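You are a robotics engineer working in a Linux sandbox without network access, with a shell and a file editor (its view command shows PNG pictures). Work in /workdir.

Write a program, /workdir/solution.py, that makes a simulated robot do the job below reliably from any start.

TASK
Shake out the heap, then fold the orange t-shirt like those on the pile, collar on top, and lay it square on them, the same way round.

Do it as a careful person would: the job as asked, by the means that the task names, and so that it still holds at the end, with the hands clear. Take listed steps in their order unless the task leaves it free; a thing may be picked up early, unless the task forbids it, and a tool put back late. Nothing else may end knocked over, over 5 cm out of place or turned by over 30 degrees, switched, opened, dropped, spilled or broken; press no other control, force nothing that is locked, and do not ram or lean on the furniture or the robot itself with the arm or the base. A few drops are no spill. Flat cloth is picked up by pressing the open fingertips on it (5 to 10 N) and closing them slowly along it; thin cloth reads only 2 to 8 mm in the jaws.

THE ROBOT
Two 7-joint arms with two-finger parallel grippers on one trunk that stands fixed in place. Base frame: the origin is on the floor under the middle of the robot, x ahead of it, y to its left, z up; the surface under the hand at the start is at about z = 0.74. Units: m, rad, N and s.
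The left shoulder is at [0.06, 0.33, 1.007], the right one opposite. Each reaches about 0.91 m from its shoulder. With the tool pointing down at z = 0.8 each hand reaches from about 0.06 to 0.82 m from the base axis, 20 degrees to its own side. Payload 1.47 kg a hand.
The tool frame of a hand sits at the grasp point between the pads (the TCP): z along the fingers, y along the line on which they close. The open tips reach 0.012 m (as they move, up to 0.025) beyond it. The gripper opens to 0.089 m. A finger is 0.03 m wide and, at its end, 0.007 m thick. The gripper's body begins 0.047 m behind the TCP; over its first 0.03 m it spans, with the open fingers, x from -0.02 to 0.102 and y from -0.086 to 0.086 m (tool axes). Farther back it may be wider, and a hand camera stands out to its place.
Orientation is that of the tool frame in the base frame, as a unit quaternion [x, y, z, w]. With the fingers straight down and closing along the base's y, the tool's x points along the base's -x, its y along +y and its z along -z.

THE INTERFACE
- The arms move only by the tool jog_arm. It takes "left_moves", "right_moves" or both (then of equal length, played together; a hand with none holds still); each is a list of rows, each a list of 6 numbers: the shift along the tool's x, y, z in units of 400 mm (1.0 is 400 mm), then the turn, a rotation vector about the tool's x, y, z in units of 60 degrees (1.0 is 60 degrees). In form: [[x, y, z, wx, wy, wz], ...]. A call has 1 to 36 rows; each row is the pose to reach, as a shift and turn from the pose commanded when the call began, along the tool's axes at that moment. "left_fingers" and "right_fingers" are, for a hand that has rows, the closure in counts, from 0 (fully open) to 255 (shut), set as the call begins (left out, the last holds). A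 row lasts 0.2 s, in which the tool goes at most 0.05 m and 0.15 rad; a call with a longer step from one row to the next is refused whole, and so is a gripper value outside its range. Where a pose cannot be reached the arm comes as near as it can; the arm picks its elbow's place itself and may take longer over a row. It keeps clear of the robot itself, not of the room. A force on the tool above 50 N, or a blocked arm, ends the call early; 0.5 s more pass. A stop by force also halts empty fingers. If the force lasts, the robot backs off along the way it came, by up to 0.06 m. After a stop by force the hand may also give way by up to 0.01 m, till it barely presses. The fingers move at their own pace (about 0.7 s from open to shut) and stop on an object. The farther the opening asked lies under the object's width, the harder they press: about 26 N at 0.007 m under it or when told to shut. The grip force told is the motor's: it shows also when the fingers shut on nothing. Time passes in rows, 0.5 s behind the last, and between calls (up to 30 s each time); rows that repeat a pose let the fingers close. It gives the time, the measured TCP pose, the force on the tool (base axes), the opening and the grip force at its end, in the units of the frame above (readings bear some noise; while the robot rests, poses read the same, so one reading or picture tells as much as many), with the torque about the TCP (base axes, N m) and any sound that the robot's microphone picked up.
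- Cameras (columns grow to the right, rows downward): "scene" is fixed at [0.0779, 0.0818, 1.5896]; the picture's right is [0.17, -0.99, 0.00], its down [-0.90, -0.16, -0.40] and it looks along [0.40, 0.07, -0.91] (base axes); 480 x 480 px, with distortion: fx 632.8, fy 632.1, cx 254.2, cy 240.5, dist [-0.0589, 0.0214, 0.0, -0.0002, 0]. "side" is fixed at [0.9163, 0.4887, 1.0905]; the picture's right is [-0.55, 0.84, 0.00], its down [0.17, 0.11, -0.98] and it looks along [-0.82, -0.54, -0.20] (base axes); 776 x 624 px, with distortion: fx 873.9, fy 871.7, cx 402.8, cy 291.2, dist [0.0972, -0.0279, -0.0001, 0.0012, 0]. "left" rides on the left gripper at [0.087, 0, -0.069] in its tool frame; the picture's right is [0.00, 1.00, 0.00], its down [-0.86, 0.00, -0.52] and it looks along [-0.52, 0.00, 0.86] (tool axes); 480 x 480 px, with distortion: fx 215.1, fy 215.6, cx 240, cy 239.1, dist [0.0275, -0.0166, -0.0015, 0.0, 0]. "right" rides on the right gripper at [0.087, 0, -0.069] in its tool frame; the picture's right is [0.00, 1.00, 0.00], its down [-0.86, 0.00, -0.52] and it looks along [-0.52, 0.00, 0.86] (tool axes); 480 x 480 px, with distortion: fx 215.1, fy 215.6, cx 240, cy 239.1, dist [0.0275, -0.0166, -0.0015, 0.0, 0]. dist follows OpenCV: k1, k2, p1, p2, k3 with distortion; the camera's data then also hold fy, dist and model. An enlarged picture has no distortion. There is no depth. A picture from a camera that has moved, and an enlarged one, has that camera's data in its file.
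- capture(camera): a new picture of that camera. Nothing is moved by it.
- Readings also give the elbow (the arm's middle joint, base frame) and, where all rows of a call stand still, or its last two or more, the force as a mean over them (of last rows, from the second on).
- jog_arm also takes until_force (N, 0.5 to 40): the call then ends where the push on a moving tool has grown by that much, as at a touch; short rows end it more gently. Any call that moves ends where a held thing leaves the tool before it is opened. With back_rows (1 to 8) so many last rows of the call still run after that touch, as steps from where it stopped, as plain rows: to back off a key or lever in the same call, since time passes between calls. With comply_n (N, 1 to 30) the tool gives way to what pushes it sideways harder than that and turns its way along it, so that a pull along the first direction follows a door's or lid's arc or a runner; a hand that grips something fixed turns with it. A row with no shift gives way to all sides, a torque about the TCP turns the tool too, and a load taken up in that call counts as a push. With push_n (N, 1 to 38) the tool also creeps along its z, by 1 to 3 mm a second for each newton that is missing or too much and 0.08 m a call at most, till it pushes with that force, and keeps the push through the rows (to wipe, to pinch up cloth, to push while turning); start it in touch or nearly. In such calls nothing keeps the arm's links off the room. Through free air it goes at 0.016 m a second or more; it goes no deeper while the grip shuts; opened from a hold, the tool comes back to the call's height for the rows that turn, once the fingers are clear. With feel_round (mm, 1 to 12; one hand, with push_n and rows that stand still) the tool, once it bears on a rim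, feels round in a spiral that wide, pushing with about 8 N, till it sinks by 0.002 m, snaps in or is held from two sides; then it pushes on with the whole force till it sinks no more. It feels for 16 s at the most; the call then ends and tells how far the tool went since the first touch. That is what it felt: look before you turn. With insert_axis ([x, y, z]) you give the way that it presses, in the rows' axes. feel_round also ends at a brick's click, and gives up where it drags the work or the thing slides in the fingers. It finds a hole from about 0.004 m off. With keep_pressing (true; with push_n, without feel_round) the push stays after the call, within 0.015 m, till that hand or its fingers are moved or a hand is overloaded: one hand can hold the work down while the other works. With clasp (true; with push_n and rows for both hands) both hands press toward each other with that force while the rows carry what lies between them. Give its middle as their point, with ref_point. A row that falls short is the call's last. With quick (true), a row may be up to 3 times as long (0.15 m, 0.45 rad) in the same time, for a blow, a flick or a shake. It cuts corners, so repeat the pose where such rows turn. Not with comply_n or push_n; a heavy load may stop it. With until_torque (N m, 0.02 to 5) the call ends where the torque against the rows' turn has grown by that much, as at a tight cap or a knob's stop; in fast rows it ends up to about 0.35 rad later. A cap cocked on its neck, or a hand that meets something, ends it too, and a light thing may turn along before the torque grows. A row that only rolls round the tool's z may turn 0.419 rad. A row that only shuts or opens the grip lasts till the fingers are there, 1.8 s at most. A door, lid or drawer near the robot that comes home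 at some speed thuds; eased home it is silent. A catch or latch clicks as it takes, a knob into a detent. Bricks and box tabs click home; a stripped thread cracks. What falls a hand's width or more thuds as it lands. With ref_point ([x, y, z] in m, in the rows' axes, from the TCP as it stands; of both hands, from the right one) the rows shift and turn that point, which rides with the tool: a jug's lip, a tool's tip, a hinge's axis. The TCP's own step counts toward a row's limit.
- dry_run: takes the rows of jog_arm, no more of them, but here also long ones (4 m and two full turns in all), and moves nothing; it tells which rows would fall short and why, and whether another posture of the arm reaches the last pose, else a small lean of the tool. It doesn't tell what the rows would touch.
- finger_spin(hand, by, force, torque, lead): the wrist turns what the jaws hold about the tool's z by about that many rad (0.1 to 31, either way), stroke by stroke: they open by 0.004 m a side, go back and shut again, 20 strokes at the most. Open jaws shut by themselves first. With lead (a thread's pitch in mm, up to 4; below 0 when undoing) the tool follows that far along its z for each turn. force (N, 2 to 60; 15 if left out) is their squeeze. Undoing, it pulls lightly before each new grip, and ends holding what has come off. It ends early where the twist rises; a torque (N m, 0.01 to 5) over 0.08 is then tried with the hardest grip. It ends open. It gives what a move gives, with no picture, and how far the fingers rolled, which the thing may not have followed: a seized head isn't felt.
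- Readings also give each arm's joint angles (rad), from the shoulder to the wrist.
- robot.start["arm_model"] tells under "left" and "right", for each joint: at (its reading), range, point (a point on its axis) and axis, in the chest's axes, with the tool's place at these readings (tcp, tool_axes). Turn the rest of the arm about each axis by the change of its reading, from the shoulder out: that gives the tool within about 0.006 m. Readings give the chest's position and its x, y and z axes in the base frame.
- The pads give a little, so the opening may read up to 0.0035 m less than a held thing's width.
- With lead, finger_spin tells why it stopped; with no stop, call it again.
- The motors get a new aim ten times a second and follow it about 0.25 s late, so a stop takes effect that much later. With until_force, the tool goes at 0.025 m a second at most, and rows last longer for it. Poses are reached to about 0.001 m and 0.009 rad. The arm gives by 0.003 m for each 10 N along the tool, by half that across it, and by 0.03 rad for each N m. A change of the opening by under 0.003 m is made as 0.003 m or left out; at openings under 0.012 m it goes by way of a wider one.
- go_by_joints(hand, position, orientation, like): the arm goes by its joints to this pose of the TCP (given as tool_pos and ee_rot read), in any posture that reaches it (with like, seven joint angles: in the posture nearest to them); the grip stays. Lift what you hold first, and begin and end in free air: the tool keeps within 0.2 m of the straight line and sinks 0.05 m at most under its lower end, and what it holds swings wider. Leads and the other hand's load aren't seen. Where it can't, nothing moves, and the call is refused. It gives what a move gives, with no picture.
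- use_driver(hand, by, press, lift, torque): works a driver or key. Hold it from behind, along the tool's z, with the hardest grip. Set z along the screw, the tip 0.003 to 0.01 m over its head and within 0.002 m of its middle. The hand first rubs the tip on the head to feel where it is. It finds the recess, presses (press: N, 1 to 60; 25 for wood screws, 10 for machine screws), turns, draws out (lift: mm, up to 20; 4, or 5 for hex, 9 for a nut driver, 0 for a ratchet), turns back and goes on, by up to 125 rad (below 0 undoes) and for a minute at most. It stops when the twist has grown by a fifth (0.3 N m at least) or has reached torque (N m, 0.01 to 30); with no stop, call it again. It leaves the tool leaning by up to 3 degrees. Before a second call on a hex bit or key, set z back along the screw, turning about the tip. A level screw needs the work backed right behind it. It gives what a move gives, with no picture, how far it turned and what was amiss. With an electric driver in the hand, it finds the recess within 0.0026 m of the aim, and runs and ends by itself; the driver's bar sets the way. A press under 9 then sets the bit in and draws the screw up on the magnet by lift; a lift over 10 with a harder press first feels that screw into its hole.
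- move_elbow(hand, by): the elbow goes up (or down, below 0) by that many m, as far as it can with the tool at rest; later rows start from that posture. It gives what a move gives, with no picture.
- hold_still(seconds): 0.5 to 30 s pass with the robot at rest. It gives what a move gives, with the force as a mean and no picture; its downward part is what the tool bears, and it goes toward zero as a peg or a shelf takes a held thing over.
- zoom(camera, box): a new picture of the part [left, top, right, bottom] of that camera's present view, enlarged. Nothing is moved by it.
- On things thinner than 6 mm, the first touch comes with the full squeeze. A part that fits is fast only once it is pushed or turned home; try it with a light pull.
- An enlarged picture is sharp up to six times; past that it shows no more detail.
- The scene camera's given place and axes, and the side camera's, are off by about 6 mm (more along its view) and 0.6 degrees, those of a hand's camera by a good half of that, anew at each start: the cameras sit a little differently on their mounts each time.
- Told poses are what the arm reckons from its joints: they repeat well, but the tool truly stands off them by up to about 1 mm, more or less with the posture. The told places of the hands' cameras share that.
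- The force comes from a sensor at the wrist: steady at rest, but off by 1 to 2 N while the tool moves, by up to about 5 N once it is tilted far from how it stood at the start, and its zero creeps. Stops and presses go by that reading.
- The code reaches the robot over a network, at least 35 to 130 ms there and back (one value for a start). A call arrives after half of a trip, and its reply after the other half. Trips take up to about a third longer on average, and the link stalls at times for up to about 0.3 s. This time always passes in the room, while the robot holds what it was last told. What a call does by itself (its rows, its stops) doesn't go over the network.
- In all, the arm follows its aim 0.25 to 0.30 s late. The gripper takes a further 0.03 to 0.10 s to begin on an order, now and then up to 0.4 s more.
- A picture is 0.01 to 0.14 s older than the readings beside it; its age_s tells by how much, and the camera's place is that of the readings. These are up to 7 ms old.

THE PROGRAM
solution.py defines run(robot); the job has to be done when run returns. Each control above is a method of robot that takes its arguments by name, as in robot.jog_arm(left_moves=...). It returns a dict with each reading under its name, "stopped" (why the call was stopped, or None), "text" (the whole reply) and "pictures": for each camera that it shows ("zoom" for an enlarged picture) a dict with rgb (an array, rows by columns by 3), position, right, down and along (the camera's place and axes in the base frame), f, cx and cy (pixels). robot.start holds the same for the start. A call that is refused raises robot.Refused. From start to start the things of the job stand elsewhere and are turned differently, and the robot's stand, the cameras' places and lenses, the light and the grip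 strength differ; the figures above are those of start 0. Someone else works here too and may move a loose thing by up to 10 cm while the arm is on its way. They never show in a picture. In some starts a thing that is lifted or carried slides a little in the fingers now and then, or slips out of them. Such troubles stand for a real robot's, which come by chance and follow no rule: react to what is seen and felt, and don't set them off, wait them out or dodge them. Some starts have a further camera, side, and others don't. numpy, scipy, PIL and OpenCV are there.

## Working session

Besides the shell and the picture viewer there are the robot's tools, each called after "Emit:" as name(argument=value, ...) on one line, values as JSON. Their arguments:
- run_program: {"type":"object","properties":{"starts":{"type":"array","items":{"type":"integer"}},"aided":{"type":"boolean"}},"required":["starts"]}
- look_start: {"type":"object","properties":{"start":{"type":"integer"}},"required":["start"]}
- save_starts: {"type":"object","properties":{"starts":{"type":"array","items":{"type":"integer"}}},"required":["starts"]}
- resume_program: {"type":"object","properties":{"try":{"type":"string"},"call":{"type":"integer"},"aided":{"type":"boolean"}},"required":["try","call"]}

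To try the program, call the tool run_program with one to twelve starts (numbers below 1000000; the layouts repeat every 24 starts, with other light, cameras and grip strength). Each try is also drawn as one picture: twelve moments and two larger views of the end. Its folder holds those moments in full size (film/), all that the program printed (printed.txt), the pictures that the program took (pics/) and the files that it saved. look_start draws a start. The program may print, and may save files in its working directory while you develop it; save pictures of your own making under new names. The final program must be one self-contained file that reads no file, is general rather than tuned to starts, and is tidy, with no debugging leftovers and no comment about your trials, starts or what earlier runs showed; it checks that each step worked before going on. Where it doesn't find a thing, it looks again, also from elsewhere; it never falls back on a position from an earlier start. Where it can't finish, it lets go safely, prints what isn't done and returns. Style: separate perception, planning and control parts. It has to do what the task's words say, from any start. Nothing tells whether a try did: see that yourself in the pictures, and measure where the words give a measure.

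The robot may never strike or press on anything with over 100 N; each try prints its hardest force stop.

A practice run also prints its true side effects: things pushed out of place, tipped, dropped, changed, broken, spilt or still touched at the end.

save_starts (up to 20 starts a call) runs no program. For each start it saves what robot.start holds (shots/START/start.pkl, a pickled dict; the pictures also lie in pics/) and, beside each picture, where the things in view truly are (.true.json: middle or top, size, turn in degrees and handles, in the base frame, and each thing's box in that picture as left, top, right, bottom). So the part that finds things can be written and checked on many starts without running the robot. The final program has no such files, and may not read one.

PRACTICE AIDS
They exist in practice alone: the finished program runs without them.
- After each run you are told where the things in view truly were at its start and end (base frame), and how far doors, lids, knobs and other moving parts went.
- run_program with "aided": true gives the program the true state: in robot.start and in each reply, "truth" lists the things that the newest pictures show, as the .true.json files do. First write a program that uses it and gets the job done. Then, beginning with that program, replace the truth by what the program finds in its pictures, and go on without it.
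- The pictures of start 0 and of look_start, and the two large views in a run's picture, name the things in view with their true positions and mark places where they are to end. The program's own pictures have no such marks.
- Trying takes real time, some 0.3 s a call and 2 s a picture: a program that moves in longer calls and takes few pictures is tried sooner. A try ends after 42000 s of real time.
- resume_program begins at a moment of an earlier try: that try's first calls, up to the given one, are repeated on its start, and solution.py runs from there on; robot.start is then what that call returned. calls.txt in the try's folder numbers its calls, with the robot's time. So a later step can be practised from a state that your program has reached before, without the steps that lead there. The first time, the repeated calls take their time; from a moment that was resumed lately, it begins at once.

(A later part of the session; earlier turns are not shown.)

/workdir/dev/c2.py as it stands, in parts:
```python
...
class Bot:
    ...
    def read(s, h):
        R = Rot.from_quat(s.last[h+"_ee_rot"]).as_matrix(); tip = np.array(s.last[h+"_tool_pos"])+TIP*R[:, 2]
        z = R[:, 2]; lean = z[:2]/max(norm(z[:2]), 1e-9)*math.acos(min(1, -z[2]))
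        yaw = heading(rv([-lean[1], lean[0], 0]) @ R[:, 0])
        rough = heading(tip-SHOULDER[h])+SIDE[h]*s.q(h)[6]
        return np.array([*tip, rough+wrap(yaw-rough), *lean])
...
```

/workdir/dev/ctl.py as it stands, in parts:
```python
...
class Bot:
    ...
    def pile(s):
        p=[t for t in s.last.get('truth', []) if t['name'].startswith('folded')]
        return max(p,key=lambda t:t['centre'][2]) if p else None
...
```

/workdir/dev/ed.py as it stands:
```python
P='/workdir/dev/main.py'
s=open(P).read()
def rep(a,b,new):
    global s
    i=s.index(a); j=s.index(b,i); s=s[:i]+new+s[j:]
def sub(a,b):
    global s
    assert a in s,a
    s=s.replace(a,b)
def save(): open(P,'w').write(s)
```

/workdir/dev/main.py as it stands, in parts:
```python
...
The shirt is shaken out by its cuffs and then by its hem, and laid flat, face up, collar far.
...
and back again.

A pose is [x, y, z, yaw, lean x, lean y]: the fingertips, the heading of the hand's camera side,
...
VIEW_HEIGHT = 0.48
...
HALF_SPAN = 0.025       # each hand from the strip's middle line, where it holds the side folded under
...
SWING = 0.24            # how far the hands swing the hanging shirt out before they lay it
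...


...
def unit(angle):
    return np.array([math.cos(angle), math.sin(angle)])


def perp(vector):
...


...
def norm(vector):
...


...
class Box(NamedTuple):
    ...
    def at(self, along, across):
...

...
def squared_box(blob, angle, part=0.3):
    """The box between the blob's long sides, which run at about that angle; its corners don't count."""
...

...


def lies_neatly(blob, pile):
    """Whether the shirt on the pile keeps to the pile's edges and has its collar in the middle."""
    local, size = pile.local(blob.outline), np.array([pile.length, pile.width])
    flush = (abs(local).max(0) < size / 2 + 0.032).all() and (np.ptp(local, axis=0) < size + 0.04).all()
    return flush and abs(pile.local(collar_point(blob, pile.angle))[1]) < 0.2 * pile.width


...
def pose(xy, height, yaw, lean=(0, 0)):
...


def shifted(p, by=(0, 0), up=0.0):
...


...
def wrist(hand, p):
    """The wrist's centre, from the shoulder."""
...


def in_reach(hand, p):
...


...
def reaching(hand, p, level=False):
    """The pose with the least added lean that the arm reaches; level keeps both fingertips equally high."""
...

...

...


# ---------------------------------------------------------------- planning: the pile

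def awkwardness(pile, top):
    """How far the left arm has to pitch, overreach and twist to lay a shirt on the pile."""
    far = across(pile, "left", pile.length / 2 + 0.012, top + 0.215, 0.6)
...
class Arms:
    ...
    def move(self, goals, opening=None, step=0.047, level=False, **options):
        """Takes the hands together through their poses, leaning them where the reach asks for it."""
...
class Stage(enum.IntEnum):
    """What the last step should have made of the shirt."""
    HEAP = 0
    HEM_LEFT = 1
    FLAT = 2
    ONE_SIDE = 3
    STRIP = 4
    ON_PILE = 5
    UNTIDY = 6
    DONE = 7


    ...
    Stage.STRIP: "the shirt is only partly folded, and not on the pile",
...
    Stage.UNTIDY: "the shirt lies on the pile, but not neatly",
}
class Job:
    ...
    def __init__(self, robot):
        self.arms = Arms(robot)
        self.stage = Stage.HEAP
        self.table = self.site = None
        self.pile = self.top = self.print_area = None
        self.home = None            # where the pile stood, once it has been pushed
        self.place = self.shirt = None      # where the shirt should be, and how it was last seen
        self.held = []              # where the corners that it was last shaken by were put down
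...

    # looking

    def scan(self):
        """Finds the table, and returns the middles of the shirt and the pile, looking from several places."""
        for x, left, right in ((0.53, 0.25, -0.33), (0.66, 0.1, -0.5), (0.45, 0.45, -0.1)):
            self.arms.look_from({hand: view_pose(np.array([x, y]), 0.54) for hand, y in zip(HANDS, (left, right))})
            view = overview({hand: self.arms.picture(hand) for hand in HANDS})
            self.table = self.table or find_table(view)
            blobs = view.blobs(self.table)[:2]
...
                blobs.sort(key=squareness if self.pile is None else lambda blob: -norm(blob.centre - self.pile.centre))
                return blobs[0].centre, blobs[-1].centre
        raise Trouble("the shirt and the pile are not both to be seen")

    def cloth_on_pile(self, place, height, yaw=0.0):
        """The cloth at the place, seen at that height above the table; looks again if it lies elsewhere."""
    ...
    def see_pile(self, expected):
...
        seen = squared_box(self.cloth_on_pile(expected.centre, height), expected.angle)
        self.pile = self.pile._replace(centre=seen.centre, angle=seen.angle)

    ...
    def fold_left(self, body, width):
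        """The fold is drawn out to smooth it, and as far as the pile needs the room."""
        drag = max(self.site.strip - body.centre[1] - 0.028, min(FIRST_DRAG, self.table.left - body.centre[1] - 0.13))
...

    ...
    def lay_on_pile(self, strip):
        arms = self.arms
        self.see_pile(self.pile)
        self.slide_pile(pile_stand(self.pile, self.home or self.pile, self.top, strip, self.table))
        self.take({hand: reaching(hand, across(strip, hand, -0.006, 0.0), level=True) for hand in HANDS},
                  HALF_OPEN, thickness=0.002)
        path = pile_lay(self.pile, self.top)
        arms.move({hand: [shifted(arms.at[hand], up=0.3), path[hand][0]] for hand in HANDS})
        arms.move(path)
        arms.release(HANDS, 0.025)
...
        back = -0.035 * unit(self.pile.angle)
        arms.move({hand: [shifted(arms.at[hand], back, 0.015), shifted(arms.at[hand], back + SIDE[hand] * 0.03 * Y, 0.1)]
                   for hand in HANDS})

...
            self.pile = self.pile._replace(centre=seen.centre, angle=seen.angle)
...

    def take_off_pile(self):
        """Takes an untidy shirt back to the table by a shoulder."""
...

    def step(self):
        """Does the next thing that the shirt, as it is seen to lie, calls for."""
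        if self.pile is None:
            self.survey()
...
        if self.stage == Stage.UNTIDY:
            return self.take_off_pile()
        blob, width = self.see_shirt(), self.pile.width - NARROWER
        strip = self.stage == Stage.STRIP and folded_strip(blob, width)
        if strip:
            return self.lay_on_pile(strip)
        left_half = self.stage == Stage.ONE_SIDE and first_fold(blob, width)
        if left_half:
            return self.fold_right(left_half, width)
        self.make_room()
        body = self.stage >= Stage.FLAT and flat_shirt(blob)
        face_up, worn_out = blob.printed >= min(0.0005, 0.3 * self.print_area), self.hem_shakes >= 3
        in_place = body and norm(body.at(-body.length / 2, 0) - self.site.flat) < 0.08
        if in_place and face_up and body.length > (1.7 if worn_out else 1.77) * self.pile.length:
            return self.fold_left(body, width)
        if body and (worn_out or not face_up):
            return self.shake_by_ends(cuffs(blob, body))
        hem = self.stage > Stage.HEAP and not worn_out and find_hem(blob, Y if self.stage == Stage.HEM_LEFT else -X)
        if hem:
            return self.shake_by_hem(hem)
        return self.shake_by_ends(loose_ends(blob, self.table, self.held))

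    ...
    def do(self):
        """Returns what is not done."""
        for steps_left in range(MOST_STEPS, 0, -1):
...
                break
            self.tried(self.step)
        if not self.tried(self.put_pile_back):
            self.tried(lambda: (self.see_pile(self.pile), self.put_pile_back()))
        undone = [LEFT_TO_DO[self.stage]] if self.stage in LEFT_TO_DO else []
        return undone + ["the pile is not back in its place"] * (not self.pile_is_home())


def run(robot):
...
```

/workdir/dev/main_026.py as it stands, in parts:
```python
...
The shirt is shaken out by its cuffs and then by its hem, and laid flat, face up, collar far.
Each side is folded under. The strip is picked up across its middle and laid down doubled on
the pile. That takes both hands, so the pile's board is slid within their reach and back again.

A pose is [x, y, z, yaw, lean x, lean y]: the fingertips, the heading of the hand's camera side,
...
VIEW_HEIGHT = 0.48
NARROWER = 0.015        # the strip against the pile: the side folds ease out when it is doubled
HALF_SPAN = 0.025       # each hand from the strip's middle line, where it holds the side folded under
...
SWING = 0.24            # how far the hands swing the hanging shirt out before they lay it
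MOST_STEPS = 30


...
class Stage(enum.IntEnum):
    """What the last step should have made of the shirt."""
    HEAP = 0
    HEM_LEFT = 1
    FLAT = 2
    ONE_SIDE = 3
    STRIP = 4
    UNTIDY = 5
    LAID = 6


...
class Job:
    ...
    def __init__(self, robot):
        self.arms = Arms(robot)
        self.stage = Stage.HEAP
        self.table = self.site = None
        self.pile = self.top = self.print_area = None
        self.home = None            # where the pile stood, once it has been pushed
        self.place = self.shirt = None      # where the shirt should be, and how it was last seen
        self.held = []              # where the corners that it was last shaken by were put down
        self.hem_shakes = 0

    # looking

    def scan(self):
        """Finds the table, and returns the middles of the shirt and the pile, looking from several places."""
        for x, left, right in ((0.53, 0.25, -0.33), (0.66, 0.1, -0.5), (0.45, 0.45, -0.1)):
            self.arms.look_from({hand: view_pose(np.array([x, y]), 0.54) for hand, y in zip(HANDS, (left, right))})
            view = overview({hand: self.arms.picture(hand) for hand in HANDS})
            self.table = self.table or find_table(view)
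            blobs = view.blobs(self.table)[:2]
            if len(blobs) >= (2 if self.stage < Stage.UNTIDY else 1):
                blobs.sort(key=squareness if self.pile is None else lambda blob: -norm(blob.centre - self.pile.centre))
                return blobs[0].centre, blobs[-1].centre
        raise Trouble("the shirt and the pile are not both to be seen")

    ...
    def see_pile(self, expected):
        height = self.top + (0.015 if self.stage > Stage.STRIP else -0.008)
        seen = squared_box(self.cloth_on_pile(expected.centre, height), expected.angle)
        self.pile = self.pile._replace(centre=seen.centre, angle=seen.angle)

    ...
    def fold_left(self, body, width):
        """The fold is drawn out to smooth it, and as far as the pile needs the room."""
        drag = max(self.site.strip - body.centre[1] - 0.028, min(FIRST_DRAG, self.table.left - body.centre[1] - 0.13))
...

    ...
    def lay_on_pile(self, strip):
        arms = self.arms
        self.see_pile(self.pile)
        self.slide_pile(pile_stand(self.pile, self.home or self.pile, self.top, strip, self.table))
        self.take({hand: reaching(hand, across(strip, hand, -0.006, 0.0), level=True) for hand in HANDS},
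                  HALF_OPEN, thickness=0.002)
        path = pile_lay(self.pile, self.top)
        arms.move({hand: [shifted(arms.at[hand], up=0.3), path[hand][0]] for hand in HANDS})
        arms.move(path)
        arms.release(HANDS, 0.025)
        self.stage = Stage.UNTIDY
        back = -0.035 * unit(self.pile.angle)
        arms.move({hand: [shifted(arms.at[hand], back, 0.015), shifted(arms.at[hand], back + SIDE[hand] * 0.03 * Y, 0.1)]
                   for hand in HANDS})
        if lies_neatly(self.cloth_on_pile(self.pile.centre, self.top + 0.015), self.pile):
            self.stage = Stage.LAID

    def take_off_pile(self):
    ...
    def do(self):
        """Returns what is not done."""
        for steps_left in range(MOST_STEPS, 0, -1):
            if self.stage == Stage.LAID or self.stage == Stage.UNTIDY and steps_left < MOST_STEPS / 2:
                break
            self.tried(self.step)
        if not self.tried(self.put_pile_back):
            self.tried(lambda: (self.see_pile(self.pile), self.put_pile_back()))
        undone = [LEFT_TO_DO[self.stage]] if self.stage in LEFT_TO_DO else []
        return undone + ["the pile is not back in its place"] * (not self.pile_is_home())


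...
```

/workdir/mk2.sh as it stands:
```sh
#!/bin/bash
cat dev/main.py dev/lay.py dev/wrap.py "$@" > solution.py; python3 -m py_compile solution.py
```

View /workdir/view/m.png

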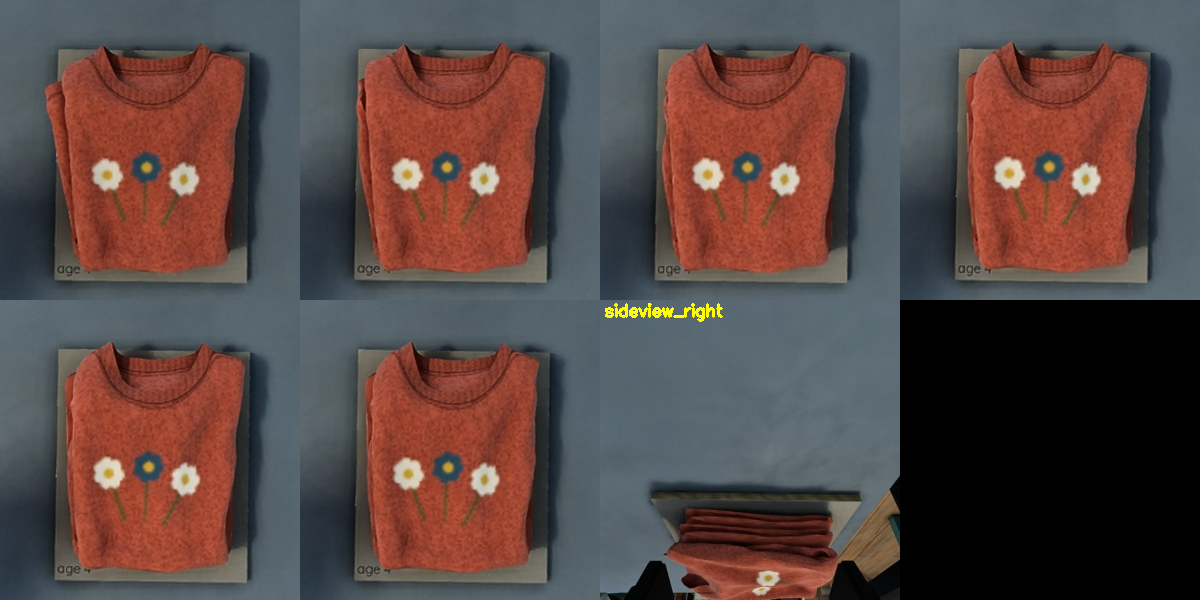

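```bash
cd /workdir; grep -h "= feel_height" runs/022_start*/log.txt | awk '{printf "%.4f ",$3}'; echo; cmp dev/main.py dev/main_026.py; cd dev && python3 - <<'EOF'
from ed import *
sub('''Each side is folded under. The strip is picked up across its middle and laid down doubled on
the pile. That takes both hands, so the pile's board is slid within their reach and back again.
''','''Each side is folded under. The strip is picked up across its middle, laid down doubled on the
pile and squared up. Laying it takes both hands, so the pile's board is slid within their reach
and back again.
''')
sub('''NARROWER = 0.015 ''','''NARROWER = 0.012 ''')
sub('''body.at(0, width / 2 - 0.003)''','''body.at(0, width / 2 - 0.0035)''')
sub('''MOST_STEPS = 30
''','''MOST_NUDGES = 3
MOST_STEPS = 34
''')
sub('''def lies_neatly(blob, pile):''','''def jutting(blob, pile):
    """The places, in the pile's frame, where cloth juts out farthest over the pile's sides."""
    local = pile.local(blob.outline)
    places = [local[out > out.max() - 0.003].mean(0) for out in (local[:, 1], -local[:, 1])]
    return [place for place in places if 0.004 < abs(place[1]) - pile.width / 2 < 0.05]


def lies_neatly(blob, pile):''')
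sub('''

# ---------------------------------------------------------------- planning: the pile
''','''

def nudge_path(pile, top, place):
    """Poses above, beside and inside cloth that juts out at the place. It springs back, so they go a little too far."""
    side = math.copysign(1, place[1])
    lean = -0.15 * side * perp(unit(pile.angle))

    def make(along, out):
        p = pose(pile.at(along, side * (out + 0.015)), top + 0.003, pile.angle + side * math.pi / 2, lean)
        return reaching("right", p, level=True)
    along, clear = 0.72 * place[0], abs(place[1]) + 0.018
    while not in_reach("right", make(along, clear)) and along > 0:
        along -= 0.005
    return shifted(make(along, clear), up=0.1), make(along, clear), make(along, pile.width / 2 - 0.01)


# ---------------------------------------------------------------- planning: the pile
''')
sub('''    UNTIDY = 5
    LAID = 6
''','''    ON_PILE = 5
    UNTIDY = 6
    DONE = 7
''')
sub('''    Stage.UNTIDY: "the shirt lies''','''    Stage.ON_PILE: "the shirt lies on the pile, but is not squared up",
    Stage.UNTIDY: "the shirt lies''')
sub('''        self.hem_shakes = 0

''','''        self.hem_shakes = self.nudges = 0

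''')
sub('''(2 if self.stage < Stage.UNTIDY else 1)''','''(2 if self.stage < Stage.ON_PILE else 1)''')
sub('''(0.015 if self.stage > Stage.STRIP else -0.008)''','''(0.015 if self.stage >= Stage.ON_PILE else -0.008)''')
sub('''        self.stage = Stage.UNTIDY
        back =''','''        self.stage, self.nudges = Stage.ON_PILE, 0
        back =''')
sub('''        if lies_neatly(self.cloth_on_pile(self.pile.centre, self.top + 0.015), self.pile):
            self.stage = Stage.LAID
''','''
    def square_up(self):
        """Pushes in what juts out over the pile's sides. Once there is nothing to push, judges how the shirt lies."""
        blob = self.cloth_on_pile(self.pile.centre, self.top + 0.015)
        seen = squared_box(blob, self.pile.angle)
        if norm(seen.centre - self.pile.centre) > 0.03:
            self.pile = self.pile._replace(centre=seen.centre, angle=seen.angle)
        places = jutting(blob, self.pile) if self.nudges < MOST_NUDGES else []
        if not places:
            self.stage = Stage.DONE if lies_neatly(blob, self.pile) else Stage.UNTIDY
        self.nudges += 1
        for place in places:
            above, beside, inside = nudge_path(self.pile, self.top, place)
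            self.arms.move({"right": [above, beside]}, 0.025, level=True)
            self.arms.move({"right": inside}, step=0.01, level=True)
            self.arms.move({"right": [beside, above]}, level=True)
''')
sub('''        if self.stage == Stage.UNTIDY:
            return self.take_off_pile()
''','''        if self.stage == Stage.ON_PILE:
            return self.square_up()
        if self.stage == Stage.UNTIDY:
            return self.take_off_pile()
''')
sub('''self.stage == Stage.LAID or''','''self.stage == Stage.DONE or''')
save()
EOF
cd /workdir; grep -n "LAID" dev/*.py | cut -c1-120 | grep -v main_0; ./mk2.sh; cat > /tmp/b.py <<'EOF'
import sys,os,importlib,numpy as np,math
sys.path.insert(0,'/workdir/dev'); import fake2; S=fake2.S
os.makedirs('/tmp/f',exist_ok=True); os.chdir('/tmp/f')
for n in range(24):
    importlib.reload(S); open('log.txt','w'); out=[]
    np0=S.nudge_path; cnt=[0]
    def jut(blob,pile):
        cnt[0]+=1; return [np.array([.08,.105]),np.array([.08,-.105])] if cnt[0]==1 else []
    def npth(pile,top,place):
        r=np0(pile,top,place); out.append((int(1000*pile.local(r[1][:2])[0]),[round(float(-np.sign(place[1])*p[4:]@S.perp(S.unit(pile.angle))),2) for p in r[1:]],round(S.norm(S.wrist('right',r[1])),3))); return r
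    S.jutting=jut; S.nudge_path=npth
    f=fake2.F(n); S.run(f); L=open('log.txt').read()
    print(n,round(f.st['t']),L[L.find('TROUBLE'):][-300:] if 'TROUBLE' in L else 'ok',[l for l in L.splitlines() if l.startswith(('PRINT','UNDONE'))][:2],out)
EOF
timeout 550 python3 /tmp/b.py 2>&1 | cut -c1-220; cp dev/main_026.py solution.py
```

```text
0.0526 0.0562 0.0532 0.0523 0.0534 0.0534 0.0513 0.0533 0.0521 0.0519 0.0475 0.0528 
0 301 ok ['UNDONE []'] [(57, [0.15, 0.15], 0.427), (57, [0.15, 0.15], 0.462)]
1 209 ok ['UNDONE []'] [(57, [0.15, 0.15], 0.56), (57, [0.15, 0.15], 0.518)]
2 226 ok ['UNDONE []'] [(57, [0.15, 0.15], 0.587), (57, [0.15, 0.15], 0.474)]
3 215 ok ['UNDONE []'] [(57, [0.15, 0.15], 0.489), (57, [0.15, 0.15], 0.462)]
4 237 ok ['UNDONE []'] [(57, [0.15, 0.15], 0.323), (57, [0.15, 0.15], 0.382)]
5 192 ok ['UNDONE []'] [(57, [0.15, 0.15], 0.599), (57, [0.15, 0.15], 0.529)]
6 220 ok ['UNDONE []'] [(57, [0.15, 0.15], 0.574), (57, [0.15, 0.15], 0.501)]
7 246 ok ['UNDONE []'] [(57, [0.15, 0.15], 0.437), (57, [0.15, 0.15], 0.387)]
8 195 ok ['UNDONE []'] [(57, [0.15, 0.15], 0.488), (57, [0.15, 0.15], 0.463)]
9 242 ok ['UNDONE []'] [(57, [0.15, 0.15], 0.469), (57, [0.15, 0.15], 0.433)]
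10 224 ok ['UNDONE []'] [(57, [0.15, 0.15], 0.428), (57, [0.15, 0.15], 0.5)]
11 209 ok ['UNDONE []'] [(57, [0.15, 0.15], 0.588), (57, [0.15, 0.15], 0.529)]
12 231 ok ['UNDONE []'] [(57, [0.15, 0.15], 0.521), (57, [0.15, 0.15], 0.435)]
13 229 ok ['UNDONE []'] [(57, [0.15, 0.15], 0.563), (57, [0.15, 0.15], 0.449)]
14 260 ok ['UNDONE []'] [(57, [0.15, 0.15], 0.55), (57, [0.15, 0.15], 0.414)]
15 205 ok ['UNDONE []'] [(57, [0.15, 0.15], 0.578), (57, [0.15, 0.15], 0.514)]
16 274 ok ['UNDONE []'] [(57, [0.15, 0.15], 0.413), (57, [0.15, 0.15], 0.464)]
17 206 ok ['UNDONE []'] [(57, [0.15, 0.15], 0.443), (57, [0.15, 0.15], 0.409)]
18 221 ok ['UNDONE []'] [(57, [0.15, 0.15], 0.402), (57, [0.15, 0.15], 0.461)]
19 215 ok ['UNDONE []'] [(57, [0.15, 0.15], 0.568), (57, [0.15, 0.15], 0.586)]
20 296 ok ['UNDONE []'] [(57, [0.15, 0.15], 0.342), (57, [0.15, 0.15], 0.413)]
21 244 ok ['UNDONE []'] [(57, [0.15, 0.15], 0.46), (57, [0.15, 0.15], 0.457)]
22 207 ok ['UNDONE []'] [(57, [0.15, 0.15], 0.528), (57, [0.15, 0.15], 0.49)]
23 230 ok ['UNDONE []'] [(57, [0.15, 0.15], 0.506), (57, [0.15, 0.15], 0.503)]
```

```bash
cd /workdir; ls dev | head -100; wc -l dev/main.py solution.py; diff dev/main.py solution.py | head -200
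```

```text
__pycache__
air.py
base.py
c2.py
c3.py
chain.py
chain2.py
cmp.py
ctl.py
e1.py
e2.py
e3.py
e4.py
e5.py
e6.py
e7.py
ed.py
fake.py
fake2.py
fin.py
geo.py
hz.py
judge.py
lay.py
lg.sh
main.py
main_020.py
main_021.py
main_022.py
main_023.py
main_025.py
main_026.py
mont.py
ov.py
p1.py
pk.py
pw.py
r10.py
r11.py
r12.py
sheet.py
sq.py
st.sh
sv.py
t1.py
t2.py
t3.py
t4.py
t5.py
t6.py
t7.py
t8.py
t9.py
truth023.py
truth024.py
truth025.py
truth026.py
wrap.py
x16.py
x17.py
x19.py
x20.py
x21.py
x22.py
x27.py
x27v.py
  1106 dev/main.py
  1065 solution.py
  2171 total
4,6c4,5
< Each side is folded under. The strip is picked up across its middle, laid down doubled on the
< pile and squared up. Laying it takes both hands, so the pile's board is slid within their reach
< and back again.
---
> Each side is folded under. The strip is picked up across its middle and laid down doubled on
> the pile. That takes both hands, so the pile's board is slid within their reach and back again.
32c31
< NARROWER = 0.012        # the strip against the pile: the side folds ease out when it is doubled
---
> NARROWER = 0.015        # the strip against the pile: the side folds ease out when it is doubled
38,39c37
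< MOST_NUDGES = 3
< MOST_STEPS = 34
---
> MOST_STEPS = 30
259,265d256
< def jutting(blob, pile):
<     """The places, in the pile's frame, where cloth juts out farthest over the pile's sides."""
<     local = pile.local(blob.outline)
<     places = [local[out > out.max() - 0.003].mean(0) for out in (local[:, 1], -local[:, 1])]
<     return [place for place in places if 0.004 < abs(place[1]) - pile.width / 2 < 0.05]
< 
< 
562,575d552
< def nudge_path(pile, top, place):
<     """Poses above, beside and inside cloth that juts out at the place. It springs back, so they go a little too far."""
<     side = math.copysign(1, place[1])
<     lean = -0.15 * side * perp(unit(pile.angle))
< 
<     def make(along, out):
<         p = pose(pile.at(along, side * (out + 0.015)), top + 0.003, pile.angle + side * math.pi / 2, lean)
<         return reaching("right", p, level=True)
<     along, clear = 0.72 * place[0], abs(place[1]) + 0.018
<     while not in_reach("right", make(along, clear)) and along > 0:
<         along -= 0.005
<     return shifted(make(along, clear), up=0.1), make(along, clear), make(along, pile.width / 2 - 0.01)
< 
< 
821,823c798,799
<     ON_PILE = 5
<     UNTIDY = 6
<     DONE = 7
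---
>     UNTIDY = 5
>     LAID = 6
832d807
<     Stage.ON_PILE: "the shirt lies on the pile, but is not squared up",
848c823
<         self.hem_shakes = self.nudges = 0
---
>         self.hem_shakes = 0
859c834
<             if len(blobs) >= (2 if self.stage < Stage.ON_PILE else 1):
---
>             if len(blobs) >= (2 if self.stage < Stage.UNTIDY else 1):
888c863
<         height = self.top + (0.015 if self.stage >= Stage.ON_PILE else -0.008)
---
>         height = self.top + (0.015 if self.stage > Stage.STRIP else -0.008)
1010c985
<         self.fold_under(body._replace(centre=body.at(0, width / 2 - 0.0035)), 1, -drag)
---
>         self.fold_under(body._replace(centre=body.at(0, width / 2 - 0.003)), 1, -drag)
1026c1001
<         self.stage, self.nudges = Stage.ON_PILE, 0
---
>         self.stage = Stage.UNTIDY
1030,1045c1005,1006
< 
<     def square_up(self):
<         """Pushes in what juts out over the pile's sides. Once there is nothing to push, judges how the shirt lies."""
<         blob = self.cloth_on_pile(self.pile.centre, self.top + 0.015)
<         seen = squared_box(blob, self.pile.angle)
<         if norm(seen.centre - self.pile.centre) > 0.03:
<             self.pile = self.pile._replace(centre=seen.centre, angle=seen.angle)
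<         places = jutting(blob, self.pile) if self.nudges < MOST_NUDGES else []
<         if not places:
<             self.stage = Stage.DONE if lies_neatly(blob, self.pile) else Stage.UNTIDY
<         self.nudges += 1
<         for place in places:
<             above, beside, inside = nudge_path(self.pile, self.top, place)
<             self.arms.move({"right": [above, beside]}, 0.025, level=True)
<             self.arms.move({"right": inside}, step=0.01, level=True)
<             self.arms.move({"right": [beside, above]}, level=True)
---
>         if lies_neatly(self.cloth_on_pile(self.pile.centre, self.top + 0.015), self.pile):
>             self.stage = Stage.LAID
1058,1059d1018
<         if self.stage == Stage.ON_PILE:
<             return self.square_up()
1095c1054
<             if self.stage == Stage.DONE or self.stage == Stage.UNTIDY and steps_left < MOST_STEPS / 2:
---
>             if self.stage == Stage.LAID or self.stage == Stage.UNTIDY and steps_left < MOST_STEPS / 2:
```

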